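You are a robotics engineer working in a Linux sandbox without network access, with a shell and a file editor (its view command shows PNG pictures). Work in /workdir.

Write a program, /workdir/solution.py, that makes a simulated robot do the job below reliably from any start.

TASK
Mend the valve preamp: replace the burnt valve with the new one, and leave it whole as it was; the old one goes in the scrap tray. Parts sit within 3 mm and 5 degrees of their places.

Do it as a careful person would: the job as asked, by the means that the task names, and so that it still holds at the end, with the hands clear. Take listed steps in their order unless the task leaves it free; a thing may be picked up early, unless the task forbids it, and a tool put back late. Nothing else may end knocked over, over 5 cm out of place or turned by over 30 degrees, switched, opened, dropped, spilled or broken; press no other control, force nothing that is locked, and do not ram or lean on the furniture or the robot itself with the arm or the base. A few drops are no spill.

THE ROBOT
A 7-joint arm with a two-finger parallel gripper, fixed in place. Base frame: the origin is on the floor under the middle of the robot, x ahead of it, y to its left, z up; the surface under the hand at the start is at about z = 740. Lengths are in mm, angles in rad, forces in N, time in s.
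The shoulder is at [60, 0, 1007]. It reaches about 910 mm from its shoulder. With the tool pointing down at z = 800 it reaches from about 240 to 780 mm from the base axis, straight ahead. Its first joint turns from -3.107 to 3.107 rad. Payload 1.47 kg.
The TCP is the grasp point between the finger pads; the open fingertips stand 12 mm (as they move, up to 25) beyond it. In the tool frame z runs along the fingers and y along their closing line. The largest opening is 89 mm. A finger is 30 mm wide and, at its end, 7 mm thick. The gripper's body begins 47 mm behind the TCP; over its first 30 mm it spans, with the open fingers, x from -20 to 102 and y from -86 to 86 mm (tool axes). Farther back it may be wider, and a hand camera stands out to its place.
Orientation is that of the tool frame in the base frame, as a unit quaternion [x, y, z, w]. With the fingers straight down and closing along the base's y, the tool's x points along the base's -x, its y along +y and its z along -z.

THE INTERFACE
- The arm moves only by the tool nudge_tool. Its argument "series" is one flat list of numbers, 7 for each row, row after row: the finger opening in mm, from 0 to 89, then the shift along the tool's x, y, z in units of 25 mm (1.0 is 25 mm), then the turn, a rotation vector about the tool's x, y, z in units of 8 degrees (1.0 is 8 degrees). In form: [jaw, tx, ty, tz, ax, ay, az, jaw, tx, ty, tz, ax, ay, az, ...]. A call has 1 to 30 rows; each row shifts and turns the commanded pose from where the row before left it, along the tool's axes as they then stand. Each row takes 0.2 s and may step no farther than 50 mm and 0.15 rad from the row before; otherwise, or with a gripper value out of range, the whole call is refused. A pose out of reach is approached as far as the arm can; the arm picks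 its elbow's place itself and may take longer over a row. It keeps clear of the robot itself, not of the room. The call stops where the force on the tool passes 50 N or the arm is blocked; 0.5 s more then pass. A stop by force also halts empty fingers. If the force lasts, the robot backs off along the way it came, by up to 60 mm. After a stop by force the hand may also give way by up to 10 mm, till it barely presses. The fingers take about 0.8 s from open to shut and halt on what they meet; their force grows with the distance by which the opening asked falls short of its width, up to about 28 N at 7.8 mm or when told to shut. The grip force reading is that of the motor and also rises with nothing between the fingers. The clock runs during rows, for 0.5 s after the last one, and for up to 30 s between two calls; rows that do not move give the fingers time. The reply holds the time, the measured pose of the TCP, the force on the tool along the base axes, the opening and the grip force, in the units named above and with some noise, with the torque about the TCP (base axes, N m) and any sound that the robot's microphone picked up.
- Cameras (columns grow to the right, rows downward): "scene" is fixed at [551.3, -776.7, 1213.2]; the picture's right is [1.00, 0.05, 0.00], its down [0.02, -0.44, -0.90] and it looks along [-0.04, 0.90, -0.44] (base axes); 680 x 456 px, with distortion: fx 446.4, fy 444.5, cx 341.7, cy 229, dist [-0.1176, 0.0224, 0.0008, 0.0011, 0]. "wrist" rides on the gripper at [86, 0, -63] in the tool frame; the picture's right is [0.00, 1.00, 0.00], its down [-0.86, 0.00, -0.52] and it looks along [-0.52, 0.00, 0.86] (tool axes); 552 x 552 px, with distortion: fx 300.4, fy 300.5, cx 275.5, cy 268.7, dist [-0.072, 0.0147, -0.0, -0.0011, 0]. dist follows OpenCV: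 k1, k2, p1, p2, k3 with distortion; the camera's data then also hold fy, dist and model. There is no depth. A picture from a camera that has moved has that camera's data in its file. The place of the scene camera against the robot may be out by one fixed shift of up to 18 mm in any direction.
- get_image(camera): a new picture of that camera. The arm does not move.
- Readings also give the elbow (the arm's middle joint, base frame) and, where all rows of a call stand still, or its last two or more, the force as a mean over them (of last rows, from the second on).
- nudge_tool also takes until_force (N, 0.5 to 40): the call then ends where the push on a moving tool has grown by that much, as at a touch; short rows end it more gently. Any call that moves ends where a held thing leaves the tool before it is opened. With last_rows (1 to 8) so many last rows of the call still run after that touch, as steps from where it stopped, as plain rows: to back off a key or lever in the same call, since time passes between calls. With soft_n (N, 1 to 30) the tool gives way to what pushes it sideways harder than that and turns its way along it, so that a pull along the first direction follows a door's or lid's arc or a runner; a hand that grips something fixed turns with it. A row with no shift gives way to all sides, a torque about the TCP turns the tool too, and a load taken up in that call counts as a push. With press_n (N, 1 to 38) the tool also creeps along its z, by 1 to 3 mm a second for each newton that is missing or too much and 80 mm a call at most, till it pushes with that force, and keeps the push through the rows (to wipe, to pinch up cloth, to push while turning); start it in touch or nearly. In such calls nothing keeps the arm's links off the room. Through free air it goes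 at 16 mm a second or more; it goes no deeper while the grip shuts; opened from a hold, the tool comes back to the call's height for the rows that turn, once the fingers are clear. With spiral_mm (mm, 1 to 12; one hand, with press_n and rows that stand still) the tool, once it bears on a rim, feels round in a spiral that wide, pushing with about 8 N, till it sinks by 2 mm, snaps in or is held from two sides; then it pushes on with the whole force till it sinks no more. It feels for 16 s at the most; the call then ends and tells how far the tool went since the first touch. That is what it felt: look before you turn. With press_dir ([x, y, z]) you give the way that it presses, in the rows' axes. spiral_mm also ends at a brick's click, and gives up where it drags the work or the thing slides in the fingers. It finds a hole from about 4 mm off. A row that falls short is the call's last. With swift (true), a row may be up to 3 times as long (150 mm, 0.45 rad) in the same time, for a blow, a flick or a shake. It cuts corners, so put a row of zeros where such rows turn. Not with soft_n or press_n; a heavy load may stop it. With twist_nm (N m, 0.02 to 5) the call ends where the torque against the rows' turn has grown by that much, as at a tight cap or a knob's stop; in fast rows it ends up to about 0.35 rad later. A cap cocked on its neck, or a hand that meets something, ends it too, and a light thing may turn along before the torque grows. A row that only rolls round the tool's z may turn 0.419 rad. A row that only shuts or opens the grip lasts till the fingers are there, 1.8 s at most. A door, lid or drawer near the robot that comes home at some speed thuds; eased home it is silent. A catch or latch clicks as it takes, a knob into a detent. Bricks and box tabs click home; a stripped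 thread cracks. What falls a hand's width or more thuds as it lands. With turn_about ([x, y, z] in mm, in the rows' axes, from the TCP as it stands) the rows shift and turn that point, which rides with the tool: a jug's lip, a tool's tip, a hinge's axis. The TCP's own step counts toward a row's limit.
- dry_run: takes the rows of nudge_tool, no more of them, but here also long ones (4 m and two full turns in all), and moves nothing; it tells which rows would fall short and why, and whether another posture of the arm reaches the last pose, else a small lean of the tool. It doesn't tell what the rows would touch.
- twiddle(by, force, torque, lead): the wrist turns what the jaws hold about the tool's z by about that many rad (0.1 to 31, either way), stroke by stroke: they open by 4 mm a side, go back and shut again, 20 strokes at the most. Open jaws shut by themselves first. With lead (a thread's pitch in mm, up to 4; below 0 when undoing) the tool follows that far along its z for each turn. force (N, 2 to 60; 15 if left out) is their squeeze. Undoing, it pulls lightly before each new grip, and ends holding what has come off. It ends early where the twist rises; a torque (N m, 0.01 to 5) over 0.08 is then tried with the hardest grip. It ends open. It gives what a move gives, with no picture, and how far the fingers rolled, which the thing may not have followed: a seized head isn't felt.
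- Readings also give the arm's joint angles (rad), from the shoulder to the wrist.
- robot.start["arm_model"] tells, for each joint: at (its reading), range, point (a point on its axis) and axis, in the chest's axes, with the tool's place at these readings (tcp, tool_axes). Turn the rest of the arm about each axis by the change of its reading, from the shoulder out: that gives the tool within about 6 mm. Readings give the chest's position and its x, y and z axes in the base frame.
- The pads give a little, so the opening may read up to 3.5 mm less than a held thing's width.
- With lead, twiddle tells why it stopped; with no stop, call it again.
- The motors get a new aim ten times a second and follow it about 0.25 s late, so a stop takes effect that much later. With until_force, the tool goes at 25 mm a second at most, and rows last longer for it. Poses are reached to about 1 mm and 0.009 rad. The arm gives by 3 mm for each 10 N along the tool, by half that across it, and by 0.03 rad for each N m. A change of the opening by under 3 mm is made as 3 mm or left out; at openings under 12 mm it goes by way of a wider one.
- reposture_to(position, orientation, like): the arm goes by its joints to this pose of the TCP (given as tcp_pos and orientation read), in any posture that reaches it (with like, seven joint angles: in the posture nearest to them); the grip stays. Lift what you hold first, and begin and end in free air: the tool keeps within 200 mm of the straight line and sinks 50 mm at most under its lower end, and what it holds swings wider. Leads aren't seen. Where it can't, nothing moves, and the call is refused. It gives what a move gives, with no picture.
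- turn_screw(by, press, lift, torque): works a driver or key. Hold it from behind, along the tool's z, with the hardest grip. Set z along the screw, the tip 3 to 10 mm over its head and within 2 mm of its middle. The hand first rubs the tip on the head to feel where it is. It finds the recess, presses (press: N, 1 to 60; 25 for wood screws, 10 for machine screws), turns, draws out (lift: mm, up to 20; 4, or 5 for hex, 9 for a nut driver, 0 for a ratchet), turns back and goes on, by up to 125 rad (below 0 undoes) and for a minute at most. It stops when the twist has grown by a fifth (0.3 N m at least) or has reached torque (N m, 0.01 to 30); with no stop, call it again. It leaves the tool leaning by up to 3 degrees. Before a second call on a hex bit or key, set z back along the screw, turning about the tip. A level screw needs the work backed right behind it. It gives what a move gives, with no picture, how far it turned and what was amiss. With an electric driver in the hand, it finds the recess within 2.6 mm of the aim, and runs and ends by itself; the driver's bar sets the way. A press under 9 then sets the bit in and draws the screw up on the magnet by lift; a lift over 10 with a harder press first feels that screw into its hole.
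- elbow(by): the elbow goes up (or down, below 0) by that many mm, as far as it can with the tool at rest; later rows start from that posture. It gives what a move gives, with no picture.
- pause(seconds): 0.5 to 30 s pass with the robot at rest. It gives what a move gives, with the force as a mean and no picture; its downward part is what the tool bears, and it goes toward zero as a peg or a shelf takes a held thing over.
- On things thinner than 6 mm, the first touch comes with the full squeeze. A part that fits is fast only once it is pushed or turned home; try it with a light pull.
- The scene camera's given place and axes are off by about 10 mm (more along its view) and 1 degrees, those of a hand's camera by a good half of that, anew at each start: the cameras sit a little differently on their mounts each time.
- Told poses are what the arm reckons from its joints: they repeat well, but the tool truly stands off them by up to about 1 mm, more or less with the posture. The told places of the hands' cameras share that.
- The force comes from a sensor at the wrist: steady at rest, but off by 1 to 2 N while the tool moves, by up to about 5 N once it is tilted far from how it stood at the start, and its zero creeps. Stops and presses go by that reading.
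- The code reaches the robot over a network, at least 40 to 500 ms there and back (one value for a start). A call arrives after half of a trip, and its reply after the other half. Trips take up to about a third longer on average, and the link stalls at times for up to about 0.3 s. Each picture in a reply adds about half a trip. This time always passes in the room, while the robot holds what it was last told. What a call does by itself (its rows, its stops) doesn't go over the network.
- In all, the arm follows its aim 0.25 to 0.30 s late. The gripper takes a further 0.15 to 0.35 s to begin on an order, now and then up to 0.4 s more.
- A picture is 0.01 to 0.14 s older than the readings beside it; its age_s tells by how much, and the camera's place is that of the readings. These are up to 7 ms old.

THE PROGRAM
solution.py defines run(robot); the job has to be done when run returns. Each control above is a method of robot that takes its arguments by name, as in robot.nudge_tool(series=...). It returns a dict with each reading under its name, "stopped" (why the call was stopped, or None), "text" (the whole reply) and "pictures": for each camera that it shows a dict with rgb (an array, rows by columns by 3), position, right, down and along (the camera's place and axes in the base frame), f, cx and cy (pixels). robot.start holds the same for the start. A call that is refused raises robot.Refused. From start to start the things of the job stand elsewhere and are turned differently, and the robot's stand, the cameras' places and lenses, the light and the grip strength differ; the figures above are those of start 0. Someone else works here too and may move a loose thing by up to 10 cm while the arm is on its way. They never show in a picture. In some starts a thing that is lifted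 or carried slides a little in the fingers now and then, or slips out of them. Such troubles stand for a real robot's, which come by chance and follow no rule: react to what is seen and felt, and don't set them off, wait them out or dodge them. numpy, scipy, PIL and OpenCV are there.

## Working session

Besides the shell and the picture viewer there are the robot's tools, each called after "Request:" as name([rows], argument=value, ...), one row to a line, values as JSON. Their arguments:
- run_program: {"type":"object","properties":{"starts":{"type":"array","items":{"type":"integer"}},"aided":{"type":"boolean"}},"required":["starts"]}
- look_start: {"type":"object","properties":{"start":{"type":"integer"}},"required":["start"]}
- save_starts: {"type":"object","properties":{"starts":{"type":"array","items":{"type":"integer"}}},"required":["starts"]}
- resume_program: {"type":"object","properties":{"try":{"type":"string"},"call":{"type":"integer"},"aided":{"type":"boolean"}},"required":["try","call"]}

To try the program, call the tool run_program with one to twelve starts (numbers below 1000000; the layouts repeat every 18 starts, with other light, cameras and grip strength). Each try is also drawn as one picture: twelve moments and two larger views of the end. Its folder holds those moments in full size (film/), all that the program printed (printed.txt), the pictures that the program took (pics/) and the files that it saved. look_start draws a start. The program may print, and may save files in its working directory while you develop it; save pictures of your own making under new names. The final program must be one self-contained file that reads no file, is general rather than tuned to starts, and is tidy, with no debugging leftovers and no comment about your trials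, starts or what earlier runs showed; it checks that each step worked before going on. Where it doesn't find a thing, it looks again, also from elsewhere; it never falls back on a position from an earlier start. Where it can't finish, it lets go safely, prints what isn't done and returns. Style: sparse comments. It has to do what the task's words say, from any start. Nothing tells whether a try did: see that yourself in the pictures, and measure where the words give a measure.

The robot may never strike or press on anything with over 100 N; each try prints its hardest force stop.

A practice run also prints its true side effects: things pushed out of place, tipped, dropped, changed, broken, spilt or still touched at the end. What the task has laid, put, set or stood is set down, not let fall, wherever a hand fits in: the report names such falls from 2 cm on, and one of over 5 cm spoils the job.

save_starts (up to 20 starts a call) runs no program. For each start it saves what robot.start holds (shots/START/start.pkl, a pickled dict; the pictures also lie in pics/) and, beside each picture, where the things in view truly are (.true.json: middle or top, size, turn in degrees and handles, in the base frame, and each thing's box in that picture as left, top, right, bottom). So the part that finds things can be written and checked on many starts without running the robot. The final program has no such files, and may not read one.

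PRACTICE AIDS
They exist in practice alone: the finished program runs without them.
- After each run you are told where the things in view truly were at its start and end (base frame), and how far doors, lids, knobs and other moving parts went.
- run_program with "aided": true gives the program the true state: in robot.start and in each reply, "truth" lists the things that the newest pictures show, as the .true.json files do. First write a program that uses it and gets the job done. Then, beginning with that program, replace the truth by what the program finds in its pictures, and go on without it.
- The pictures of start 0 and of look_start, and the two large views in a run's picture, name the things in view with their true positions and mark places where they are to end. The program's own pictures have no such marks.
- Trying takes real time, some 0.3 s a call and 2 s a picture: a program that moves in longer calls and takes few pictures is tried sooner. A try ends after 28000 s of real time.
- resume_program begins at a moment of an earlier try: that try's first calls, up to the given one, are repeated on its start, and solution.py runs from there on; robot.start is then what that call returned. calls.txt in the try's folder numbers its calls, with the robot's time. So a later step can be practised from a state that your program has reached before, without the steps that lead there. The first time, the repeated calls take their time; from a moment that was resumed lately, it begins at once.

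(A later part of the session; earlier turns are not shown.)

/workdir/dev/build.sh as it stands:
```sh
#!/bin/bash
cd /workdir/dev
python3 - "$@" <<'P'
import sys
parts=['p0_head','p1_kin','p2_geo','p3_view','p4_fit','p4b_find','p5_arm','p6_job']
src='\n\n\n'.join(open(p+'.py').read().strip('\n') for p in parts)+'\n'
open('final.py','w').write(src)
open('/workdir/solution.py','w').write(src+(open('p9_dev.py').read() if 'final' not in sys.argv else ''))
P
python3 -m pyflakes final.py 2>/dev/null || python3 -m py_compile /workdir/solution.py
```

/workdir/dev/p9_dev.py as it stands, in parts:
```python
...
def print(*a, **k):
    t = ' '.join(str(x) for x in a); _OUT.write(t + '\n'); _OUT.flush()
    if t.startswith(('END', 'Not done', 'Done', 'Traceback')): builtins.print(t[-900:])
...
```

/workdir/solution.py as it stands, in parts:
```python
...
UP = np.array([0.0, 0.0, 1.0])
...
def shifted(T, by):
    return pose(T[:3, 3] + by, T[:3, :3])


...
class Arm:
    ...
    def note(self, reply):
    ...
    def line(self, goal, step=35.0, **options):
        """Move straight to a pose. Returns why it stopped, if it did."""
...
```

```bash
cd /workdir; sed -n 1,400p dev/p6_job.py
```

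```text
# ---------------------------------------------------------------- grasps

SPINS = rad(np.arange(0, 360, 15))
OPENING = {"cage": 50.0, "can": 62.0, "old valve": 46.0, "new valve": 46.0}
# Tilts of the hand from a thing's axis, with their costs. Held aslant, it can both lie and stand.
STEEP = [(0, 0), (12, 0.7), (24, 1.3), (36, 2), (46, 2.6), (-12, 2.5)]
ASLANT = [(45, 0), (35, 0.8), (52, 0.5), (62, 1), (72, 1.6)]
ACROSS = [(90, 0), (-90, 0), (70, 0.2), (-70, 0.2), (110, 0.5), (-110, 0.5), (50, 0.3), (130, 0.8), (140, 1.5)]
MOST_STEPS, MOST_TROUBLES = 50, 14
# Heights over its seat at which a part may catch on the way down.
CATCHES = {"cage": (92, 6), "can": (81, 35, 15), "old valve": (PINS,), "new valve": (PINS,)}


def hold(name, tilt, spin, depth=15.0, slide=0.0):
    """Tool pose in a thing's frame, tilted from its axis, with a corner of the pads that deep past the axis."""
    R = ry(tilt) @ rx(np.pi)
    side, steep = (1 if tilt >= 0 else -1), abs(tilt) <= np.pi / 2
    corner = R @ [-15 * side * (1 if steep else -1), 0, 24.5]
    rise = max(30 * np.sin(abs(tilt)), 0 if name == "cage" else 9) if steep else 5
    along = {"cage": 104.5, "can": 42}.get(name, 22) + rise + slide
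    return pose(rotation=rz(spin)) @ pose([-side * depth, 0, along] - corner, R)


def standing_holds(name, tilts, depth=15.0):
    return [(hold(name, rad(tilt), spin, depth), cost) for tilt, cost in tilts for spin in SPINS]


def lying_holds(name, tilts, rolls=(0, 12, -12), slides=(0,)):
    return [(hold(name, rad(tilt), rad(roll) + np.pi * (tilt < 0), 12.5 - 0.33 * abs(roll), slide),
             cost + abs(roll) / 12 + abs(slide) / 12) for tilt, cost in tilts for roll in rolls for slide in slides]


def laid(name, ground, grasp, roll=0.0):
    """Pose of a thing that lies at a place with the hand above it."""
    return ground @ LYING[name] @ pose(rotation=rz(roll - heading(-grasp[:3, 2])))


def centred(in_hand, name):
    """The pads bring a round thing's axis into the plane between them."""
    middle = carry(in_hand, (HEIGHT[name] - 22) * UP) * [1, 0, 1]
    axis = in_hand[:3, 2]
    R = turn(np.cross(axis, unit(axis * [1, 0, 1]))) @ in_hand[:3, :3]
    return pose(middle - (HEIGHT[name] - 22) * R[:, 2], R)


# ---------------------------------------------------------------- keeping track of things

class Watcher:
    """Knows where the things are, and looks for them when it does not."""

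    def __init__(self, robot):
        self.arm = Arm(robot)
        self.things = self.arm.things
        self.at = {"cage": "preamp", "can": "preamp", "old valve": "preamp", "new valve": "table"}
        self.fast = {"cage", "can", "old valve"}
        self.stripe_known = False
        self.wood = 0.0
        self.table = None

    def bearing(self, place):
        return heading(place - self.arm.kin.shoulder)

    def seat(self, name):
        return shifted(self.things["preamp"], SEAT[name] * UP)

    def middle(self, name):
        return carry(self.things[name], (HEIGHT[name] / 2 - 8 * ("valve" in name)) * UP)

    def upright(self, name):
        return name in self.things and self.things[name][2, 2] > 0.8

    def move_with(self, name, T):
        """Note a thing's new place, and that of what rests on it."""
        motion = T @ inverse(self.things[name])
        for other in self.things:
            if other == name or self.at.get(other) == name:
                self.things[other] = motion @ self.things[other]

    def scenery(self, name):
        """What may hide a thing, the load of the hand included."""
        things = without(self.things, name)
        if self.arm.held not in (None, name):
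            things[self.arm.held] = self.arm.tool @ self.arm.in_hand
        return things

    def floor_at(self, place):
        """What bears a thing at a place, and the height of its top."""
        for name, top in FLOORS.items():
            if SOLIDS[name][0].distance(carry(inverse(self.things[name]), [*place[:2], TABLE + 2])) < 0:
                return name, TABLE + top
        return "table", TABLE

    def look_down(self, azimuth, reach):
        target = [*(self.arm.kin.shoulder + reach * rz(azimuth)[:, 0])[:2], TABLE]
        return self.arm.look(target, 470, (90, 78), azimuth + np.pi, 0.3)

    def look_over(self, azimuths):
        return [self.look_down(a, 600 if k % 2 else 510) for k, a in enumerate(azimuths) if abs(a) < 2]

    def look_round(self, place, distance, things):
        views = [self.arm.look(place, distance, (80, 68, 56, 44, 32), things=things)]
        first = heading(views[0].camera[:3, 2])
        for offset in (2.1, -2.1):
            with suppress(NoWay):
                views.append(self.arm.look(place, distance, (62, 74, 50, 38), first + offset, 1.5, things, 1.0))
        return views

    def survey(self, offset):
        """Find all the things, the table's edges and the true place of the hand camera."""
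        arm, front = self.arm, np.array([300.0, 0.0])
        self.things.clear()
        scene = arm.picture("scene")
        (_, guess), = candidates("preamp", [scene], wood_pink([scene]), {}, front, 750, count=1)
        views = self.look_over(offset + (self.bearing(guess[:3, 3]) + np.linspace(-1.35, 1.35, 7) if not offset
                                         else np.linspace(-1.8, 1.8, 9)))
        self.wood = wood_pink(views)
        for _, P in candidates("preamp", views, self.wood, {}, front, 700):
            if candidates("cage", views, self.wood, {}, P[:2, 3], 25, TABLE + SEAT["cage"])[0][0] > 0.7:
                break
        else:
            raise Trouble("the preamp is not in sight")
        self.things["preamp"] = P
        self.things.update({name: self.seat(name) for name in self.fast})
        near_views = self.calibrate(views, offset)
        for name, least in (("leaflet", 0.35), ("tray", 0.5), ("holder", 0.75)):
            self.things[name] = self.find_fixture(name, least, views)
        self.table = table_map(views + near_views, self.wood, self.things)
        if not (self.hunt("new valve", 0, views) or self.hunt("new valve", 0.22)):
            raise Lost("the new valve is not in sight")

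    def calibrate(self, far_views, offset):
        arm, P = self.arm, self.things["preamp"]
        views = []
        for spin in (2.1, 0, -2.1):
            arm.travel(pose(P[:3, 3] + 240 * UP, rz(self.bearing(P[:3, 3]) + np.pi + spin + offset) @ DOWN))
            views.append(arm.picture())
        share, arm.mount, P = agree(far_views + views, self.wood, P)
        self.move_with("preamp", P)
        if share < 0.7:
            raise Trouble("the views of the preamp do not agree")
        return views

    def search(self, name, views, centre, radius):
        """The likeliest place on the table for a thing: its colours' score, its outline's share, its pose."""
        hiding = without(self.scenery(name), *(other for other, where in self.at.items() if where == name))
        found = []
        for score, T in candidates(name, views, self.wood, hiding, centre, radius):
            motion, share = fit({name: T}, views, self.scenery(name), T, FLAT)
            found.append((score, share, motion @ T))
        return max(found, key=lambda f: f[0] ** 2 * (0.3 + f[1]))

    def find_fixture(self, name, least, views):
        centre = self.things["preamp"][:3, 3]
        for offset in (None, 0.3, -0.3, 0.9, -0.9):
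            if offset:
                views.append(self.look_down(self.bearing(centre) + offset, 720))
            score, share, T = self.search(name, views, centre[:2], 750)
            if score > 0.55 and share > least:
                return T
        raise Trouble(f"the {name} is not in sight")

    def relocate(self, name):
        """Look for the preamp, the holder or the tray near where it was."""
        was = self.things[name]
        others = without(self.things, name, *(other for other, where in self.at.items() if where == name))
        azimuth = 0.0
        for extra in (0, 60, 120):
            view = self.arm.look(was[:3, 3] + FLOORS[name] * UP, (400 if name == "preamp" else 320) + extra,
                                 azimuth=azimuth, things=others, aim=float(extra > 0))
            score, share, T = self.search(name, [view], was[:2, 3], 130 + extra)
            if score > 0.55 and share > 0.55:
                self.move_with(name, turned_like(T, was, LOOKS[name][1]))
                return
            azimuth = heading(-view.camera[:3, 1]) + 2.1
        raise Trouble(f"the {name} is not in sight")

    def likely_rests(self, name, views, centre, radius):
        """Poses in which the colours of the views let a loose thing rest."""
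        starts = [self.seat(name)] + [shifted(self.things["holder"], FLOORS["holder"] * UP)] * ("valve" in name)
        for where in ("table", "preamp", "tray"):
            hiding = without(self.scenery(name), where)
            if where == "preamp":
                hiding["fittings"] = self.things[where]
            if where == "table" or np.linalg.norm(self.things[where][:2, 3] - centre) < radius + 150:
                for look, rest in RESTS[name]:
                    found = candidates(look, views, self.wood, hiding, centre, radius, TABLE + FLOORS.get(where, 0), 6)
                    starts += [ground @ pose(rotation=rz(spin)) @ rest for _, ground in found for spin in (0, np.pi)
                               if self.floor_at(ground[:3, 3])[0] == where]
        return starts

    def all_rests(self, name, centre):
        """Poses on a grid in which a thing stands, lies, or leans on another."""
        line = np.arange(-98, 99, 14)
        places = [centre + step for step in product(line, line) if np.hypot(*step) < 100]
        grounds = np.array([[pose([*place, self.floor_at(place)[1]], rz(spin)) for spin in SPINS[::2]]
                            for place in places])
        rests = []
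        for tilt in (0, 25, 45, 65, 90, 115, 135, 155):
            R = ry(rad(tilt)) @ rz(np.pi)
            rest = pose([-HEIGHT[name] / 2 * R[0, 2], 0, -(SKIN[name] @ R[2]).min()], R)
            poses = grounds[:, :None if tilt else 3].reshape(-1, 4, 4) @ rest
            raised = SKIN[name][carry(rest, SKIN[name])[:, 2] > 9]
            gaps = gap(spread(poses, raised), self.scenery(name), table=False).min(1)
            rests += list(poses[(gaps > -9) & (gaps < (7 if tilt % 90 else np.inf))])
        return rests

    def best_rest(self, name, views, starts, play=1.0):
        """The pose, from near one of the starts, whose outline the views show best."""
        things, slack = self.scenery(name), [8, 8, 2.5 * play, 0.04 * play, 0.04 * play, 0.15]

        def match(T, reaches):
            motion, share = fit({name: T}, views, things, pose(carry(T, HEIGHT[name] / 2 * UP)), slack, reaches)
            T, skin = motion @ T, carry(motion @ T, SKIN[name])
            if "valve" in name and T[2, 2] < 0.5:
                share -= 1.5 * max(0, np.median([banding(view, T) for view in views]) - 0.05)
            sunk = T[2, 2] < 0.8 and gap(skin, things).min() < -10
            hidden = np.mean([view.shows(skin, things).mean() for view in views]) < 0.3
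            return share * (not (sunk or hidden)), T

        if len(starts) > 80:
            starts = [T for _, T in sorted((match(T, (11, 5)) for T in starts), key=lambda m: -m[0])[:80]]
        return max((match(T, (12, 9, 6, 4, 3, 2, 2)) for T in starts), key=lambda m: m[0])

    def inspect(self, name, place, thorough=False):
        """Look from three sides for a loose thing near a place. False if it is not there."""
        distance = 240 if "valve" in name else 300
        views = self.look_round([*place[:2], self.floor_at(place)[1] + 20], distance, without(self.things, name))
        share, T = self.best_rest(name, views, self.likely_rests(name, views, place[:2], 0.65 * distance))
        if T[2, 2] < 0.5:
            flipped = [T @ pose(k * HEIGHT[name] * UP, rx(np.pi)) for k in (0.3, 0.55, 0.8, 1)]
            share, T = self.best_rest(name, views, [T] + flipped)
        if share < 0.62 and thorough:
            share, T = self.best_rest(name, views, [T] + self.all_rests(name, place[:2]), 3)
        if share < 0.52:
            return False
        if T[2, 2] > 0.8 and name in self.things:
            T = turned_like(T, self.things[name], 4 if name == "cage" else 360)
        self.things[name] = T
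        self.at[name] = self.floor_at(self.middle(name))[0]
        return True

    def hunt(self, name, offset, views=None):
        """Look all over the table for a loose thing. False if it is not found."""
        centre = self.things["preamp"][:3, 3]
        views = views or self.look_over(self.bearing(centre) + offset + np.linspace(-1.35, 1.35, 7))
        found = [f for look, _ in RESTS[name]
                 for f in candidates(look, views, self.wood, self.scenery(name), centre[:2], 750)]
        tried = []
        for _, ground in sorted(found, key=lambda f: -f[0]):
            if len(tried) < 4 and all(apart(ground, T) > 80 for T in tried):
                tried.append(ground)
                with suppress(NoWay):
                    if self.inspect(name, ground[:3, 3]):
                        return True
        return False

    def locate(self, name):
        """Look afresh for a thing and for what bears it."""
        if self.at[name] in self.things:
            self.relocate(self.at[name])
        if name in self.fast:
            return
        self.stripe_known = False
        place = self.middle(name)
        if not (self.inspect(name, place) or self.hunt(name, 0) or self.inspect(name, place, thorough=True)
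                or self.hunt(name, 0.22)):
            raise Lost(f"the {name} is not in sight")

    def confirm(self, name, view):
        """Refine the place of a thing in a near view. False if it is not there."""
        T = self.things[name]
        parts, frame = {name: T}, pose(self.middle(name)) if name in HEIGHT else T
        if name == "preamp":
            inside = [other for other, where in self.at.items() if where == "preamp"]
            parts.update({} if "cage" in inside else {"plate": T} if inside else {"plate": T, "socket": T})
            parts.update({other: self.things[other] for other in ("cage", "can") if other in self.fast})
            if "cage" in parts:
                parts.pop("can", None)
        tried = []
        for shift in [np.zeros(3)] + [4 * rz(k * np.pi / 3)[:, 0] for k in range(6)]:
            slack = [3, 3, 2.5 if tried and tried[0][1] < 0.55 else 0.7, 0, 0, 0.04]
            reaches = (7, 5, 3, 2.5, 2) if tried else (12, 8, 5, 3, 2.5, 2)
            motion, share = fit({part: shifted(P, shift) for part, P in parts.items()}, [view], self.scenery(name),
                                shifted(frame, shift), slack, reaches)
            tried.append((motion @ pose(shift), share - 0.06 * bool(tried)))
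            if share > 0.8:
                break
        motion, share = max(tried, key=lambda t: t[1])
        if share < 0.45 or apart(motion @ frame, frame) > 8:
            return False
        self.move_with(name, motion @ T)
        return True

    def follow(self, view, gauged=False):
        """See how the load sits in the hand. It may have slid outward or, more seldom, tipped between the pads.

        The height of a gauged load is kept.
        """
        arm, name = self.arm, self.arm.held
        pads, now = view.tool @ pose([0, 0, 10]), view.tool @ arm.in_hand
        taken = inverse(pads) @ view.tool @ arm.as_taken
        frame = pose(pads[:3, 3], rz(heading(pads[:3, 1]) - np.pi / 2)) if gauged else pads

        def match(start, play):
            if gauged:
                start = shifted(start, (now[2, 3] - start[2, 3]) * UP)
            slack = [play, 0.6, 0.3 if gauged else play, 0.003, 0.008 * play ** 2, 0.04 if name == "cage" else 0.003]
            motion, share = fit({name: start}, [view], {}, frame, slack, (9, 6, 4, 3, 2, 2))
            x, _, z = (inverse(pads) @ motion @ start @ inverse(taken))[:3, 3]
            doubt = 0.008 * (np.hypot(x, z) + max(0, abs(x) - z)) + 0.12 * np.log(play)
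            return share - doubt, share, motion @ start

        slides = [(x, z) for x in range(-12, 13, 4) for z in range(-4, 21, 4)
                  if abs(x) <= z + 8 and np.hypot(x, z) < 21]
        spins = (0, 0.1, -0.1, 0.22, -0.22) if name == "cage" else (0,)
        near = [pose([x, 0, z]) @ taken @ pose(rotation=rz(spin)) for x, z in slides for spin in spins
                if abs(x) < 5 or not spin]
        tipped = [pose([x, 0, z], ry(tip)) @ taken for x, z in slides[::2] for tip in np.linspace(-0.6, 0.6, 10)]
        best = max(match(now, 1), match(pads @ taken, 1), key=lambda m: m[0])
        for enough, starts, play in ((0.82, near, 1.7), (0.5, tipped, 3)):
            if best[0] < enough:
                best = max([best] + [match(pads @ start, play) for start in starts], key=lambda m: m[0])
        arm.in_hand = inverse(view.tool) @ best[2]

    def read_stripe(self):
        """Look at the standing new valve from several sides till its stripe is seen."""
        name = "new valve"
        for azimuth in (0, 1.2, -1.2, 2.4, -2.4):
            T = self.things[name]
            try:
                view = self.arm.look(T[:3, 3] + 22 * UP, 150, (48, 58, 38), heading(T[:3, 1]) + azimuth, 0.55,
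                                     without(self.things, name), 1.5)
            except NoWay:
                continue
            if not (self.confirm(self.at[name], view) and self.confirm(name, view)):
                raise Trouble("the new valve is not where it was")
            angle, contrast = stripe_angle(view, self.things[name], self.scenery(name))
            if contrast > 0.45:
                self.things[name] = self.things[name] @ pose(rotation=rz(angle))
                self.stripe_known = True
                return


# ---------------------------------------------------------------- moving things

class Handler(Watcher):
    """Plans grasps, and takes things from place to place."""

    def spots(self, room, name, count=8):
        """Bare places on the table within easy reach, away from the things and from the ways to them."""
        shoulder, P = self.arm.kin.shoulder, self.things["preamp"]
        points, inside = self.table
        grid = points[..., :2]
        clear = gap(points + 15 * UP, without(self.things, name), table=False)
        reach = np.linalg.norm(grid - shoulder[:2], axis=2)
        cost = (np.linalg.norm(grid - P[:2, 3], axis=2) / 300 + ramp(clear, room + 110, room) * 2
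                + ramp(inside, room + 80, room - 10) * 1.5
                + np.maximum(0, reach - 560) / 45 + ramp(reach, 380, 280) * 3)
        for place in (self.things["holder"][:2, 3], self.things["tray"][:2, 3]):
            cost += 2.5 * ramp(np.linalg.norm(place - grid - 90 * unit(place - shoulder[:2]), axis=2), 260, 120)
        cost[(inside < room - 10) | (clear < room + 10)] = np.inf
        found = []
        while len(found) < count and np.isfinite(cost.min()):
            k = np.unravel_index(cost.argmin(), cost.shape)
            found.append((points[k], cost[k]))
            cost[np.linalg.norm(grid - grid[k], axis=2) < 60] = np.inf
        if not found:
            raise NoWay(f"there is no room for the {name}")
        return found

    def rate(self, poses, name, things, lift):
        """How awkward it is to work at each of these tool poses and to rise from there."""
        unique, back = np.unique(np.round(poses, 5) + 0.0, axis=0, return_inverse=True)
        q, cost = self.arm.kin.solve(unique)
        for height in (0, 0.4 * lift, lift):
            ok = np.flatnonzero(np.isfinite(cost))
            if len(ok):
                q[ok], awkward = self.arm.kin.solve([shifted(T, height * UP) for T in unique[ok]], q[ok])
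                fingers, rest = self.arm.clearance(q[ok], OPENING[name], things)
                cost[ok] += np.where((fingers < 1.5) | (rest < 7), np.inf,
                                     0.2 * awkward + ramp(rest, 30, 7) + 0.5 * ramp(fingers, 10, 2))
        return cost[back.ravel()]

    def lift_for(self, name, where):
        return CATCHES[name][0] + 28 if where in ("preamp", "holder") else 45

    def plan(self, name, holds, where, targets):
        """The best grasp and target. targets(grasp) lists poses of the thing with their costs."""
        arm = self.arm
        if arm.held == name:
            holds = [(inverse(arm.in_hand), 0.0)]
        else:
            costs = self.rate(np.array([self.things[name] @ G for G, _ in holds]), name, self.things,
                              self.lift_for(name, self.at[name]))
            holds = [(G, cost + extra) for (G, extra), cost in zip(holds, costs) if np.isfinite(cost)]
        options = [(G, T, cost + extra) for G, cost in holds for T, extra in targets(G)]
        if options:
            costs = self.rate(np.array([T @ G for G, T, _ in options]), name, without(self.things, name),
                              self.lift_for(name, where)) + [cost for _, _, cost in options]
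            if np.isfinite(costs.min()):
```

```bash
cd /workdir; sed -n 400,710p dev/p6_job.py; cat dev/pu.py; cat dev/sum.sh
```

```text
            if np.isfinite(costs.min()):
                return options[costs.argmin()][:2]
        raise NoWay(f"the hand cannot take the {name} to the {where}")

    def pick(self, name, grasp):
        arm, where = self.arm, self.at[name]
        arm.grip(OPENING[name])
        arm.travel(shifted(self.things[name] @ grasp, 40 * UP))
        mark = where if where in self.things else name
        if not self.confirm(mark, arm.picture()):
            was = self.things[name]
            self.locate(name)
            if mismatch(was, self.things[name], 50) > 5:
                raise Trouble(f"the {name} was not where it had been")
            arm.travel(shifted(self.things[name] @ grasp, 40 * UP))
        goal = self.things[name] @ grasp
        arm.settle(shifted(goal, 30 * UP), 1.0)
        arm.expect(arm.line(goal, 6, until_force=8))
        arm.settle(goal, 0.7)
        arm.grip(0)
        if abs(arm.width - WIDTH[name]) > 4:
            raise Trouble(f"the fingers did not close on the {name}")
        arm.held, arm.sounds = name, ""
        arm.in_hand = arm.as_taken = centred(inverse(arm.tool) @ self.things.pop(name), name)
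        self.at[name] = "hand"
        self.fast.discard(name)
        arm.expect(arm.line(shifted(arm.aim, 16 * UP), 2.5))
        arm.expect(arm.line(shifted(arm.aim, (self.lift_for(name, where) - 16) * UP), 12))

    def hover(self, name, where, target):
        """Carry the load over its target and check both. Returns the target as seen from there."""
        arm, was = self.arm, self.things.get(where)
        above = shifted(target @ inverse(arm.in_hand), self.lift_for(name, where) * UP)
        arm.travel(above)
        view = arm.picture()
        self.follow(view)
        if was is None:
            return target
        if not self.confirm(where, view):
            self.relocate(where)
            if apart(was, self.things[where]) > 5:
                raise Trouble(f"the {where} was not where it had been")
            arm.travel(above)
        return self.things[where] @ inverse(was) @ target

    def gauge(self, target):
        """Touch a valve down beside its hole, to feel how far it stands out of the hand."""
        arm = self.arm
        over = target @ inverse(arm.in_hand)
        over[2, 3] = arm.aim[2, 3]
        arm.line(shifted(over, 15 * unit(over[:3, 1] * [1, 1, 0])), 10)
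        touched = arm.line(shifted(arm.aim, -50 * UP), 3, until_force=3)
        arm.check_load()
        if not touched:
            raise Trouble(f"nothing bears the {arm.held}")
        poses = [arm.tool @ in_hand for in_hand in (arm.in_hand, arm.as_taken)]
        errors = [target[2, 3] - carry(T, -PINS * UP)[2] for T in poses]
        k = np.abs(errors).argmin()
        arm.in_hand = inverse(arm.tool) @ shifted(poses[k], errors[k] * UP)
        arm.line(shifted(arm.aim, 6 * UP))
        arm.line(shifted(target @ inverse(arm.in_hand), (PINS + 6) * UP), 10)
        self.follow(arm.picture(), gauged=True)

    def lower(self, target, catches, force):
        """Lower the load by touch. Where it catches on a rim, look again and feel round for the way in."""
        arm = self.arm
        pitch = 0.43 if arm.held == "can" else 0.65
        offsets = [pitch * np.sqrt(k) * rz(2.4 * k)[:, 0] for k in range(int((2.7 / pitch) ** 2))]
        stages = [catch + 5 for catch in catches] + [-7] if catches else [9, -14]
        tries, begun_anew, gauged = 0, False, PINS in catches

        def goal(height):
            return shifted(target @ inverse(arm.in_hand), height * UP + offsets[tries])

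        def above():
            return arm.tool[2, 3] - goal(0)[2, 3]

        if gauged:
            self.gauge(target)
        arm.settle(goal(max(above(), stages[0])))
        while True:
            height = next(h for h in stages if h < above() - 2 or h < 0)
            stopped = arm.line(shifted(arm.aim, (height - above()) * UP), 2 if height < 0 else 4, until_force=force)
            arm.check_load()
            if not stopped and height < 0:
                raise Trouble(f"nothing bears the {arm.held}")
            if not stopped:
                arm.settle(goal(height))
            elif above() < (4 if catches else 9):
                return
            elif catches and tries + 1 < len(offsets) and above() < catches[0] + (4 if gauged else 25):
                arm.line(shifted(arm.aim, 4 * UP))
                was = arm.in_hand
                if tries % 4 == 0:
                    self.follow(arm.picture(), gauged)
                tries += 1
                if mismatch(was, arm.in_hand, 30) > 1.5 and not begun_anew:
                    tries, begun_anew = 0, True
                arm.settle(goal(above()), 0.25)
            else:
                raise Trouble(f"the {arm.held} does not go down")

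    def release(self, where, T):
        """Let go of the load, which now rests in a pose, and see that it stays."""
        arm, name = self.arm, self.arm.held
        self.things[name], self.at[name] = T, where
        self.stripe_known = False
        arm.held = None
        arm.grip(OPENING[name])
        arm.expect(arm.line(shifted(arm.aim, 60 * UP), 15))
        if not self.confirm(name, arm.picture()):
            self.locate(name)

    def transfer(self, name, holds, where, targets):
        grasp, target = self.plan(name, holds, where, targets)
        if self.arm.held != name:
            self.pick(name, grasp)
            _, target = self.plan(name, None, where, targets)
        target = self.hover(name, where, target)
        self.lower(target, CATCHES[name] if where in ("preamp", "holder") else (), 7 if where == "preamp" else 4)
        self.release(where, target)


# ---------------------------------------------------------------- the job

class Job(Handler):
    def stand(self, name, where, stands):
        """Stand a thing in one of these poses. If it lies so that the hand cannot, lay it more handily first."""
        holds = standing_holds(name, STEEP) if self.upright(name) else lying_holds(name, ASLANT)
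        try:
            self.transfer(name, holds, where, lambda G: stands)
        except NoWay:
            if self.upright(name):
                raise
            holds = lying_holds(name, ASLANT, (0,))
            costs = self.rate([T @ G for G, _ in holds for T, _ in stands], name, without(self.things, name), 45)
            costs = costs.reshape(len(holds), -1).min(1)
            self.lay_handy(name, [(G, cost + extra) for (G, extra), cost in zip(holds, costs)])

    def lay_handy(self, name, later):
        """Lay a thing on the table where the hand can take it by one of the later holds."""
        grounds = [(pose(place, rz(spin)), cost) for place, cost in self.spots(HEIGHT[name] * 0.8, name)
                   for spin in SPINS[::3]]
        costs = self.rate([ground @ LYING[name] @ G for ground, _ in grounds for G, _ in later], name,
                          without(self.things, name), 45)
        costs = (costs.reshape(len(grounds), -1) + [cost for _, cost in later]).min(1) + [cost for _, cost in grounds]
        best = [k for k in np.argsort(costs)[:16] if np.isfinite(costs[k])]
        rolls = (0,) if name == "cage" else (0, 10, -10, 20, -20)
        self.transfer(name, lying_holds(name, ACROSS, rolls, (0, -20)), "table", lambda G: [
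            (laid(name, grounds[k][0], G, roll), costs[k] + abs(roll))
            for k in best for roll in (0, heading(-G[:3, 2]))])

    def park(self, name):
        """Stand the cage or the can on the table."""
        spins = (0, 0.8, -0.8) if self.upright(name) else wrap(SPINS[::2])
        self.stand(name, "table", [(pose(place, rz(spin) @ self.things["preamp"][:3, :3]), cost + 0.3 * abs(spin))
                                   for place, cost in self.spots(70 if name == "cage" else 45, name) for spin in spins])

    def in_holder(self, spin):
        return pose(self.things["holder"][:3, 3] + FLOORS["holder"] * UP, rz(spin))

    def stand_up(self, name):
        """Stand the new valve in the holder, where the hand can take it from above."""
        outward = self.bearing(self.things["holder"][:3, 3])
        self.stand(name, "holder", [(self.in_holder(spin), 0.8 * np.sin(spin - outward)) for spin in SPINS])

    def scrap(self, name):
        holds = standing_holds(name, ASLANT, 11) if self.upright(name) else lying_holds(name, ASLANT + ACROSS)
        floor = shifted(self.things["tray"], FLOORS["tray"] * UP)
        self.transfer(name, holds, "tray", lambda G: [
            (laid(name, floor @ pose(rotation=rz(spin)), G, roll), abs(np.sin(spin)) + 6 * abs(roll))
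            for spin in SPINS for roll in (0, 0.17, -0.17)])

    def find_stripe(self, name):
        """Read the new valve's stripe. If it faces where the hand cannot look, turn the valve in the holder."""
        self.read_stripe()
        if not self.stripe_known:
            now = heading(self.things[name][:3, 0])
            self.transfer(name, standing_holds(name, STEEP + ASLANT[2:]), "holder", lambda G: [
                (self.in_holder(now + spin), -2 * spin) for spin in rad([30, 45, 60, 90, 120])])

    def put_in(self, name):
        self.transfer(name, standing_holds(name, STEEP), "preamp", lambda G: [(self.seat(name), 0)])

    def seated(self, name):
        """Whether a part stands on its seat, the right way round."""
        if self.at[name] != "preamp":
            return False
        off = inverse(self.seat(name)) @ self.things[name]
        return (np.hypot(*off[:2, 3]) < 4 and off[2, 3] < 4.5
                and abs(heading(off[:3, 0])) < rad(2.5 if "valve" in name else 8) and off[2, 2] > np.cos(rad(4)))

    def push_home(self, name):
        """Push on top of a seated part with the fingertips till it snaps in. If it does not, put it in anew."""
        arm = self.arm
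        opening = 20.0 if name == "can" else 0.0
        top = self.seat(name)[:3, 3] + (HEIGHT[name] + finger_length(opening)) * UP
        poses = np.array([pose(top, rz(spin) @ DOWN) for spin in SPINS])
        swing = [np.linalg.norm(turn_of(T[:3, :3].T @ arm.aim[:3, :3])) for T in poses]
        goal = poses[np.argmin(self.rate(poses, name, without(self.things, name), 40) + swing)]
        arm.travel(shifted(goal, 25 * UP))
        arm.grip(opening)
        arm.settle(shifted(goal, 8 * UP), 0.7)
        for force in (3, 22, 26, 30):
            if force > 3 and "snap" in arm.sounds:
                break
            arm.line(shifted(arm.aim, -22 * UP), 2 if force == 3 else 1, until_force=force)
        arm.line(shifted(arm.aim, 8 * UP), 3)
        arm.line(shifted(arm.aim, 35 * UP), 15)
        if "snap" in arm.sounds:
            self.fast.add(name)
            self.things[name], arm.sounds = self.seat(name), ""
        else:
            self.put_in(name)

    def next_step(self):
        """The step that is due, and the thing that it deals with."""
        at, new = self.at, "new valve"
        new_stands = self.upright(new) and at[new] in ("holder", "preamp")
        if at["old valve"] != "tray":
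            if not new_stands:
                return self.stand_up, new
            for name in ("cage", "can"):
                if at[name] != "table":
                    return self.park, name
            return self.scrap, "old valve"
        for name in (new, "can", "cage"):
            if name in self.fast:
                continue
            if name == new and not self.stripe_known:
                return (self.find_stripe if new_stands else self.stand_up), name
            if at[name] != "hand" and not self.upright(name):
                return self.park, name
            return (self.push_home if self.seated(name) else self.put_in), name
        return None, None

    def set_aside(self, name):
        """Put the load down in a safe place."""
        self.stripe_known = False
        if name == "new valve":
            self.stand_up(name)
        elif name == "old valve":
            self.lay_handy(name, lying_holds(name, ASLANT, (0,)))
        else:
            self.park(name)

    def recover(self, name, again):
        """Get the hand clear and take stock. A load that gives trouble again is put down, to be taken anew."""
        arm = self.arm
        if arm.held and arm.width < WIDTH[name] - 6:
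            self.things[name] = arm.tool @ arm.in_hand
            self.at[name] = self.floor_at(self.middle(name))[0]
            arm.held = None
        if not arm.held:
            arm.grip(OPENING[name])
        arm.line(shifted(arm.aim, 60 * UP), 10, until_force=15)
        if not arm.held:
            self.locate(name)
        elif again:
            self.set_aside(name)

    def work(self):
        for offset in (0, 0.2, -0.2):
            try:
                self.survey(offset)
                break
            except Trouble:
                self.arm.line(shifted(self.arm.aim, max(0, TABLE + 330 - self.arm.aim[2, 3]) * UP))
        else:
            raise Trouble("not all of the things were found")
        troubles, in_a_row, name = 0, 0, None
        for _ in range(MOST_STEPS):
            try:
                if in_a_row:
                    self.recover(name, in_a_row > 1)
                step, name = self.next_step()
                if step is None:
                    return
                step(name)
                in_a_row = 0
            except Trouble as trouble:
                troubles, in_a_row = troubles + (8 if isinstance(trouble, Lost) else 1), in_a_row + 1
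                if troubles > MOST_TROUBLES:
                    raise
        raise Trouble("too many steps were needed")

    def withdraw(self):
        """Leave the hand empty and clear of the work."""
        arm = self.arm
        if arm.held:
            with suppress(Trouble):
                self.set_aside(arm.held)
        if arm.held:
            arm.line(pose([*arm.aim[:2, 3], TABLE], arm.aim[:3, :3]), 4, until_force=4)
            arm.grip(OPENING[arm.held])
        arm.line(shifted(arm.aim, 80 * UP), 20, until_force=15)

    def undone(self):
        left = [] if self.at["old valve"] == "tray" else ["the burnt valve is not in the scrap tray"]
        loose = [name for name in ("new valve", "can", "cage") if name not in self.fast]
        return left + [f"the {name} is not in its place" for name in loose]


def run(robot):
    job = Job(robot)
    try:
        job.work()
    except (Trouble, robot.Refused) as trouble:
        print(f"Not done: {'; '.join(job.undone())} ({trouble}).")
    with suppress(Trouble, robot.Refused):
        job.withdraw()
import sys,glob,re,numpy as np
rows=[]
for f in sorted(sum([glob.glob('/workdir/runs/%s*/log.txt'%r) for r in sys.argv[1:]],[])):
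    t=open(f).read()
    for m in re.finditer(r'== push_home\((can|cage|new valve)\).*?\n((?:      .*\n)+)',t):
        P=[(np.array(a.split(),float),'snap' in h) for a,h in re.findall(r'nudge_tool \[(.*?)\] F .*? heard (.*?) \|',m.group(2))]
        if len(P)<2: print('short',f.split('/')[-2],m.group(1),P); continue
        r=P[0][0][:2]-[60,0]; u=r/np.linalg.norm(r); d=P[1][0]-P[0][0]
        rows.append((m.group(1),np.linalg.norm(r),d[:2]@u,u[0]*d[1]-u[1]*d[0],d[2],len(P)-1,P[-1][1]))
for n in ('new valve','can','cage'):
    R=[r for r in rows if r[0]==n]; print(n,len(R),'pushes',np.bincount([r[5] for r in R]),'no snap',sum(not r[6] for r in R))
    A=np.array([r[1:6] for r in R])
    for lo,hi in((300,420),(420,480),(480,540),(540,600),(600,700)):
        a=A[(A[:,0]>lo)&(A[:,0]<=hi)]
        if len(a): print('   reach',lo,hi,len(a),'radial %.1f±%.1f side %.1f±%.1f dz %.1f'%(a[:,1].mean(),a[:,1].std(),a[:,2].mean(),a[:,2].std(),a[:,3].mean()),'multi',(a[:,4]>1).sum())
#!/bin/bash
for d in /workdir/runs/$1*; do echo "--- $(basename $d): pecks $(awk '/== lower/{n=0;f=1} f&&/touch/{n++} /release|!!/{if(f)printf "%d ",n-1;f=0}' $d/log.txt) | $(tail -1 $d/log.txt)"; grep -E '!!|False|left the|thud|crack|INJECT|find_fallen' $d/log.txt | grep -v -E '!! (park|scrap|put_in|stand_up|lay_handy|recover|plan|find_stripe|set_aside)' | cut -c1-${2:-130} | uniq | head -${3:-12}; done
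```

```bash
cd /workdir; cat dev/p0_head.py; cat dev/p9_dev.py
```

```text
"""Replace the burnt valve of the preamp. Lengths in mm, angles in rad, base frame."""
from contextlib import suppress
from itertools import combinations, product

import cv2
import numpy as np
from scipy import ndimage, optimize
from scipy.spatial.transform import Rotation

TABLE = 740.0
UP = np.array([0.0, 0.0, 1.0])
DOWN = np.diag([-1.0, 1.0, -1.0])
rad = np.radians


class Trouble(Exception):
    """A step did not work out."""


class NoWay(Trouble):
    """The hand cannot get to where a step needs it."""


class Lost(Trouble):
    """A thing is nowhere to be seen."""


def unit(v):
    v = np.asarray(v, float)
    return v / np.linalg.norm(v, axis=-1, keepdims=True)


def turn(vector):
    return Rotation.from_rotvec(vector).as_matrix()


def turn_of(matrix):
    return Rotation.from_matrix(matrix).as_rotvec()


def rx(angle):
    return turn([angle, 0, 0])


def ry(angle):
    return turn([0, angle, 0])


def rz(angle):
    return turn([0, 0, angle])


def wrap(angle, period=2 * np.pi):
    return (angle + period / 2) % period - period / 2


def ramp(x, low, high):
    return np.clip((x - low) / (high - low), 0, 1)


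def heading(v):
    return np.arctan2(v[1], v[0])


def pose(position=(0, 0, 0), rotation=None):
    T = np.eye(4)
    T[:3, 3] = position
    if rotation is not None:
        T[:3, :3] = rotation
    return T


def inverse(T):
    return pose(-T[:3, :3].T @ T[:3, 3], T[:3, :3].T)


def carry(T, points):
    return np.asarray(points, float) @ T[:3, :3].T + T[:3, 3]


def shifted(T, by):
    return pose(T[:3, 3] + by, T[:3, :3])


def turned_like(T, other, symmetry):
    """Of the poses that look like T, the one that is turned least from the other."""
    spin, period = heading(other[:3, 0]) - heading(T[:3, 0]), 2 * np.pi / symmetry
    return T @ pose(rotation=rz(spin - wrap(spin, period)))


def apart(A, B):
    return np.linalg.norm(A[:3, 3] - B[:3, 3])


def mismatch(A, B, size):
    """How far the points of a thing of that size differ between two poses."""
    return np.abs(carry(A, size * np.eye(3)) - carry(B, size * np.eye(3))).max()


# ---- development wrapper
import pickle, time, traceback
np.set_printoptions(precision=1, suppress=True, linewidth=220)
import builtins
_OUT = open('log.txt', 'w')
def print(*a, **k):
    t = ' '.join(str(x) for x in a); _OUT.write(t + '\n'); _OUT.flush()
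    if t.startswith(('END', 'Not done', 'Done', 'Traceback')): builtins.print(t[-900:])
LOG = []; TRUTH = {}; _run = run; STATE = {}
TN = {'cage':'guard cage','can':'shield can','old valve':'burnt valve','new valve':'new valve','holder':'valve holder','tray':'scrap tray'}
def brief(T): return '%s yaw %.1f tilt %.1f' % (T[:3,3], np.degrees(heading(T[:3,0])), np.degrees(np.arccos(np.clip(T[2,2],-1,1))))
class Spy:
    def __init__(s, robot): s.r = robot; s.n = 0
    def __getattr__(s, k):
        f = getattr(s.r, k)
        if not callable(f) or k == 'Refused': return f
        def call(**kw):
            o = f(**kw); s.n += 1
            for t in o.get('truth') or []: TRUTH[t['name']] = t
            job = STATE.get('job')
            if k == 'get_image' and job:
                a = job.arm
                LOG.append(dict(n=s.n, pic=o['pictures'][kw['camera']], camera=kw['camera'], tool=a.tool, width=a.width, truth=o.get('truth'), mount=a.mount.copy(), things={k: v.copy() for k, v in job.things.items()},
                                lens=a.told_lens[:3,3], as_taken=a.as_taken, held=a.held, in_hand=a.in_hand, at=dict(job.at), fast=set(job.fast), wood=job.wood, stack=[f.name for f in traceback.extract_stack()[-12:]]))
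                print('      [%d] picture #%d' % (s.n, len(LOG) - 1))
            elif o.get('stopped') or o.get('heard'):
                print('      [%d] %s %s F %s w %s heard %s | %s' % (s.n, k, np.array(o['tcp_pos']), np.array(o['force']), o['width'], o.get('heard'), (o['stopped'] or '').replace('the force on the tool changed by as much as was asked','touch')[:50]))
            return o
        return call
def watch(cls, name, after=None):
    f = getattr(cls, name)
    def g(self, *a, **k):
        head = '%s(%s)' % (name, ','.join(x for x in a if isinstance(x, str)))
        if after is None: print('== %s t=%.0f call %d' % (head, STATE['job'].arm.reply['time'], STATE['spy'].n))
        STATE['mark'] = len(STATE.setdefault('shares', [])); t0 = time.process_time(); before = dict(STATE['job'].things); ih = STATE['job'].arm.in_hand
        try: r = f(self, *a, **k)
        except Trouble as e:
            print('   !! %s: %s' % (head, e)); raise
        if after: print('   %s %s [%.1fs]' % (head, after(self, a, r, before, ih), time.process_time() - t0))
        return r
    setattr(cls, name, g)
_fit = fit
def fit(*a, **k):
    r = _fit(*a, **k); STATE.setdefault('shares', []).append(r[1]); return r
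_sa = stripe_angle
def stripe_angle(*a):
    r = _sa(*a); print('   stripe %.1f contrast %.2f' % (np.degrees(r[0]), r[1])); return r
def tdesc(n):
    t = TRUTH.get(TN.get(n)); return '' if not t else ' | truth %s yaw %s tilt %s' % (t.get('centre') or t.get('top'), t.get('yaw'), t.get('tilt'))
def ihd(s, a, r, b, ih):
    n = s.arm.held; d = inverse(ih) @ s.arm.in_hand; T = s.arm.tool @ s.arm.in_hand
    return 'best %.2f (first %.2f) moved %s rot %s middle %s%s' % (max(STATE['shares'][STATE['mark']:]), STATE['shares'][STATE['mark']], d[:3,3], np.degrees(turn_of(d[:3,:3])), carry(T, {'cage':61,'can':43}.get(n,26)*UP), tdesc(n))
for n in ('survey','park','scrap','stand_up','lay_handy','find_stripe','put_in','push_home','locate','relocate','hunt','pick','lower','recover','set_aside','withdraw'):
    if hasattr(Job, n): watch(Job, n)
watch(Job, 'calibrate', lambda s,a,r,b,ih: 'share %.2f mount %s %s preamp %s%s' % (STATE['shares'][-1], s.arm.mount[:3], np.degrees(s.arm.mount[3:]), brief(s.things['preamp']), tdesc('cage')))
watch(Job, 'search', lambda s,a,r,b,ih: '%.2f %.2f %s %.0f' % (r[0], r[1], r[2][:2,3], np.degrees(heading(r[2][:3,0]))) + tdesc(a[0]))
watch(Job, 'best_rest', lambda s,a,r,b,ih: 'starts %d share %.2f %s middle %s' % (len(a[2]), r[0], brief(r[1]), carry(r[1], {'cage':61,'can':43}.get(a[0],26)*UP)) + tdesc(a[0]))
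watch(Job, 'confirm', lambda s,a,r,b,ih: '%s share %.2f moved %s %.1f' % (r, max(STATE['shares'][STATE['mark']:]), (s.things[a[0]] - b[a[0]])[:3,3], np.degrees(turn_of(s.things[a[0]][:3,:3] @ b[a[0]][:3,:3].T)[2])))
watch(Job, 'follow', ihd); watch(Job, 'gauge', ihd)
watch(Job, 'plan', lambda s,a,r,b,ih: 'tilt %.0f spin %.0f target %s' % (np.degrees(np.arctan2(-r[0][2,0], -r[0][2,2])), np.degrees(heading(np.cross(UP, r[0][:3,1]))), brief(r[1])))
watch(Job, 'release', lambda s,a,r,b,ih: ' '.join('%s %s' % (n, brief(T)) for n, T in s.things.items() if n not in b))
import os
CASE = int(os.getcwd().split('start')[-1]) // 1000
DROPS = {1: ('pick','new valve',1,0), 2: ('hover','new valve',1,0), 3: ('pick','cage',1,0), 4: ('pick','can',1,0), 5: ('pick','old valve',1,0), 6: ('hover','new valve','preamp',0),
         7: ('hover','can',1,40), 8: ('hover','cage',1,50), 9: ('hover','old valve',1,0), 10: ('pick','new valve','holder',0), 11: ('hover','can','preamp',0), 12: ('hover','cage','preamp',0)}
if CASE in DROPS:
    _m, _n, _w, _t = DROPS[CASE]; _f = getattr(Job, _m)
    def _drop(self, name, *a):
        where = self.at[name] if _m == 'pick' else a[0]; r = _f(self, name, *a); arm = self.arm
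        if name == _n and _w in (1, where) and not STATE.get('dropped'):
            STATE['dropped'] = True; print('INJECT drop', name)
            if _t: arm.line(arm.aim @ pose(rotation=rx(rad(_t))))
            arm.grip(arm.width + 14); arm.grip(0)
        return r
    setattr(Job, _m, _drop)
SHIFTS = {13: [('put_in','can','can','spin'), ('put_in','cage','cage','spin')],
          14: [('stand_up','new valve','new valve',80), ('scrap','old valve','tray',90), ('find_stripe','new valve','holder',70), ('put_in','can','can',60)],
          15: [('stand_up','new valve','holder',90), ('put_in','new valve','holder',25), ('put_in','can','can',18), ('put_in','cage','cage',15)],
          16: [('park','cage','preamp',60), ('put_in','new valve','preamp',50), ('put_in','cage','preamp',20)],
          17: [('stand_up','new valve','new valve',14), ('scrap','old valve','tray',20), ('put_in','new valve','holder',95), ('put_in','can','can',98)]}
def _shift(m, n, what, by):
    f = getattr(Job, m); done = []
    def g(self, name):
        if name == n and not done:
            done.append(1); T = self.things[what]; print('INJECT shift', what, by)
            if by == 'spin': self.things[what] = T @ pose(rotation=rz(rad(77 if what == 'can' else 90)))
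            else:
                rng = np.random.default_rng(int(os.getcwd().split('start')[-1]))
                others = without(self.things, what, *(o for o, w in self.at.items() if w == what))
                skin = np.vstack([s.skin(20) for s in SOLIDS[what]])
                for k in range(200):
                    U = shifted(T, by * rz(rng.uniform(0, 6.3))[:, 0]) @ pose()
                    r = lambda X: np.linalg.norm(X[:2, 3] - self.arm.kin.shoulder[:2])
                    if gap(carry(U, skin), others, table=False).min() > 45 - k / 4 and 380 < r(U) < max(r(T) + 5, 620): break
                self.move_with(what, pose(U[:3, 3], rz(rng.uniform(-0.15, 0.15)) @ U[:3, :3]))
        return f(self, name)
    setattr(Job, m, g)
for _s in SHIFTS.get(CASE, []): _shift(*_s)
_init = Job.__init__
def init(self, robot): _init(self, robot); STATE['job'] = self
Job.__init__ = init
def run(robot):
    STATE['spy'] = Spy(robot)
    try: _run(STATE['spy'])
    except Exception: print('Traceback ' + traceback.format_exc()[-500:])
    finally:
        pickle.dump(LOG, open('log.pkl', 'wb')); print('END t=%.0f calls %d pics %d cpu %.0f' % (STATE['job'].arm.reply['time'], STATE['spy'].n, len(LOG), time.process_time()))
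```

```bash
cd /workdir; tail -25 solution.py; ls runs | tail -5; cat runs/029*/printed.txt | head -30; grep -n -A12 "push_home(cage)" runs/028_start217/log.txt | cut -c1-170; sed -n 300,312p runs/028_start217/calls.txt | cut -c1-150
```

```text
    job = Job(robot)
    try:
        job.work()
    except (Trouble, robot.Refused) as trouble:
        print(f"Not done: {'; '.join(job.undone())} ({trouble}).")
    with suppress(Trouble, robot.Refused):
        job.withdraw()


def run(robot):
    np.set_printoptions(precision=1, suppress=True)
    arm = Arm.__new__(Arm); arm.robot = robot; arm.sounds = ""; arm.held = None; arm.jaw = 0.0
    arm.note(robot.start); arm.aim = arm.tool.copy()
    p0 = arm.tool[:3, 3].copy()
    arm.line(shifted(arm.aim, 5 * UP)); rest = arm.force; arm.line(shifted(arm.aim, -5 * UP))
    for gain in (0.0, 0.12):
        a0 = arm.aim.copy()
        for k in range(14):
            push = arm.force - rest
            print(gain, 'aim', arm.aim[:3, 3] - p0, 'at', arm.tool[:3, 3] - p0, 'F', push, arm.sounds)
            if 'snap' in arm.sounds or push[2] > 28: break
            arm.line(shifted(arm.aim, gain * push * [1, 1, 0] - 1.5 * UP))
        arm.line(a0, 2)
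        if 'snap' in arm.sounds: break
    arm.line(shifted(arm.aim, 40 * UP), 10)
028_start224
028_start225
028_start226
028_start227
029_start217
0.0 aim [0. 0. 0.] at [0.2 0.5 0. ] F [0.2 0.4 0.2] 
0.0 aim [ 0.   0.  -1.5] at [0.2 0.5 0. ] F [0.2 0.2 2.4] 
0.0 aim [ 0.  0. -3.] at [ 0.4  0.8 -0.1] F [-0.5 -0.6  5.7] 
0.0 aim [ 0.   0.  -4.5] at [ 0.7  1.2 -0.2] F [-0.7 -1.2  7.4] 
0.0 aim [ 0.  0. -6.] at [ 1.1  1.3 -0.2] F [-1.4 -1.2 10.3] 
0.0 aim [ 0.   0.  -7.5] at [ 1.   1.5 -0.3] F [-0.8 -1.7 11.9] 
0.0 aim [ 0.  0. -9.] at [ 1.4  2.3 -0.5] F [-0.9 -1.5 14.9] 
0.0 aim [  0.    0.  -10.5] at [ 1.8  2.5 -0.6] F [-1.2 -1.2 15.9] 
0.0 aim [  0.   0. -12.] at [ 1.7  2.5 -0.7] F [-1.4 -1.7 18.9] 
0.0 aim [  0.    0.  -13.5] at [ 0.7  0.9 -1.4] F [-6.6 -7.6 22.9] snap
150:== push_home(cage) t=530 call 302
151-      [306] nudge_tool [348.3 333.4 941.6] F [0.4 1.2 1.1] w 0.0 heard None | stopped in row 6: touch; the commanded pose now li
152-      [307] nudge_tool [350.5 336.3 941.6] F [0.1 1.  1.4] w 0.0 heard None | stopped in row 16: touch; the commanded pose now l
153-      [308] nudge_tool [352.4 339.1 941.8] F [-0.4  0.4  1.8] w 0.0 heard None | stopped in row 19: touch; the commanded pose now l
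154-      [309] nudge_tool [355.4 342.4 941.8] F [0.7 1.7 1.4] w 0.0 heard None | stopped in row 20: touch; the commanded pose now l
155-== put_in(cage) t=554 call 311
156-   plan(cage,preamp) tilt -0 spin 15 target [348.4 333.6 794.2] yaw -35.8 tilt 0.0 [0.8s]
157-== pick(cage) t=554 call 311
158-      [315] picture #39
159-   confirm(preamp) True share 0.93 moved [-0.3 -0.3 -0.1] -1.0 [0.0s]
160-   plan(cage,preamp) tilt -0 spin 15 target [348.2 333.2 794.2] yaw -36.7 tilt 0.0 [0.0s]
161-      [324] picture #40
162-   follow() best 0.77 (first 0.77) moved [ 0.2 -0.1  0.8] rot [ 0.  -0.1  0.3] middle [348.4 333.4 975.7] | truth [349.0, 334.0, 976.0] yaw -36.0 tilt 0 [2.8s]
--
172:== push_home(cage) t=612 call 346
173-      [350] nudge_tool [348.7 333.  941.5] F [0.3 1.2 0.5] w 0.0 heard None | stopped in row 5: touch; the commanded pose now li
174-      [351] nudge_tool [350.6 335.6 941.5] F [0.1 0.6 0.9] w 0.0 heard None | stopped in row 16: touch; the commanded pose now l
175-      [352] nudge_tool [352.8 338.2 941.6] F [0.  0.6 1.4] w 0.0 heard None | stopped in row 18: touch; the commanded pose now l
176-      [353] nudge_tool [355.6 341.6 941.5] F [0.7 1.6 1.2] w 0.0 heard None | stopped in row 20: touch; the commanded pose now l
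177-== put_in(cage) t=636 call 355
178-   plan(cage,preamp) tilt -0 spin 15 target [348.3 333.  794.1] yaw -36.7 tilt 0.0 [0.9s]
179-== pick(cage) t=636 call 355
180-      [359] picture #43
181-   confirm(preamp) True share 0.93 moved [ 0.2  0.2 -0.1] -0.0 [0.0s]
182-   plan(cage,preamp) tilt 0 spin 15 target [348.5 333.1 794. ] yaw -36.8 tilt 0.0 [0.0s]
183-      [368] picture #44
184-   follow() best 0.76 (first 0.74) moved [ 0.2 -0.1  0.6] rot [-0.  -0.1 -0.2] middle [349.  332.8 975.5] | truth [350.0, 332.0, 976.0] yaw -37.0 tilt 0 [2.8s]
--
191:== push_home(cage) t=690 call 389
192-      [393] nudge_tool [348.5 333.  941.7] F [0.2 1.  0.7] w 0.0 heard None | stopped in row 6: touch; the commanded pose now li
193-      [394] nudge_tool [350.9 335.8 940.6] F [ 0.3  1.2 -0.4] w 0.0 heard snap | stopped in row 16: touch; the commanded pose now l
194-== withdraw() t=704 call 396
195-END t=708 calls 397 pics 46 cpu 64
300 529.1 s nudge_tool
301 530.5 s pause
302 530.8 s get_image
303 532.4 s reposture_to
304 534.3 s nudge_tool
305 535.4 s nudge_tool
306 537.4 s nudge_tool
307 541.4 s nudge_tool
308 546.0 s nudge_tool
309 550.9 s nudge_tool
310 552.4 s nudge_tool
311 554.0 s nudge_tool
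312 556.7 s nudge_tool
```

```bash
cd /workdir; dev/build.sh final; cat >> solution.py <<'P'


def run(robot):
    np.set_printoptions(precision=1, suppress=True)
    arm = Arm.__new__(Arm); arm.robot = robot; arm.sounds = ""; arm.held = None; arm.jaw = 0.0
    arm.note(robot.start); arm.aim = arm.tool.copy()
    p0 = arm.tool[:3, 3].copy(); goal = arm.tool.copy(); rest = arm.force
    for k in range(14):
        push = arm.force - rest
        print('aim', arm.aim[:3, 3] - p0, 'at', arm.tool[:3, 3] - p0, 'F', push, arm.sounds)
        if 'snap' in arm.sounds or push[2] > 32: break
        arm.line(shifted(arm.aim, (goal - arm.tool)[:3, 3] * [1, 1, 0] - 2.0 * UP))
    arm.line(goal, 3)
    arm.line(shifted(arm.aim, 40 * UP), 10)
P
```

```text
(no output)
```

Request:
resume_program(try="028_start217", call=306, aided=true)

```text
start 217: the program ran to its end; ended at 550 s after 10 calls; force stops 0; side effects: none; picture: runs/030_start217/film.png
truly, at the start (base frame, mm): valve preamp middle [396.0, 313.0, 792.0], turned -37.0 degrees; new valve middle [478.0, 116.0, 755.0], turned 38.0 degrees; shield can middle [349.0, 333.0, 843.0], turned -37.0 degrees; guard cage middle [349.0, 333.0, 855.0], turned -37.0 degrees; scrap tray top [471.0, -36.0, 744.0], turned -97.0 degrees; valve holder middle [590.0, 370.0, 751.0], turned -90.0 degrees
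truly, at the end (base frame, mm): valve preamp middle [396.0, 313.0, 792.0], turned -37.0 degrees; shield can middle [349.0, 333.0, 843.0], turned -36.0 degrees; guard cage middle [349.0, 333.0, 855.0], turned -37.0 degrees; burnt valve middle [467.0, -35.0, 759.0], turned 3.0 degrees; scrap tray top [471.0, -36.0, 744.0], turned -97.0 degrees; valve holder middle [590.0, 370.0, 751.0], turned -90.0 degrees
aim [0. 0. 0.] at [0. 0. 0.] F [0. 0. 0.] 
aim [ 0.  0. -2.] at [0.3 0.3 0. ] F [-0.4 -0.8  2.7] 
aim [-0.3 -0.3 -4. ] at [ 0.6  1.  -0.4] F [-1.2 -1.7  5.9] 
aim [-0.9 -1.3 -6. ] at [ 0.3  0.6 -0.4] F [-1.1 -0.9  8.4] 
aim [-1.2 -1.9 -8. ] at [ 0.4  0.6 -0.5] F [-1.4 -1.3 11.1] 
aim [ -1.6  -2.5 -10. ] at [ 0.6  0.5 -0.5] F [-1.5 -0.9 13.5] 
aim [ -2.2  -3.  -12. ] at [ 0.6  0.8 -0.6] F [-1.  -1.7 16.4] 
aim [ -2.8  -3.8 -14. ] at [ 0.5  0.1 -0.3] F [-1.3 -0.7 18.7] 
aim [ -3.3  -3.9 -16. ] at [ 0.  -0.3 -1.4] F [-1.2 -2.1 21.1] snap
```

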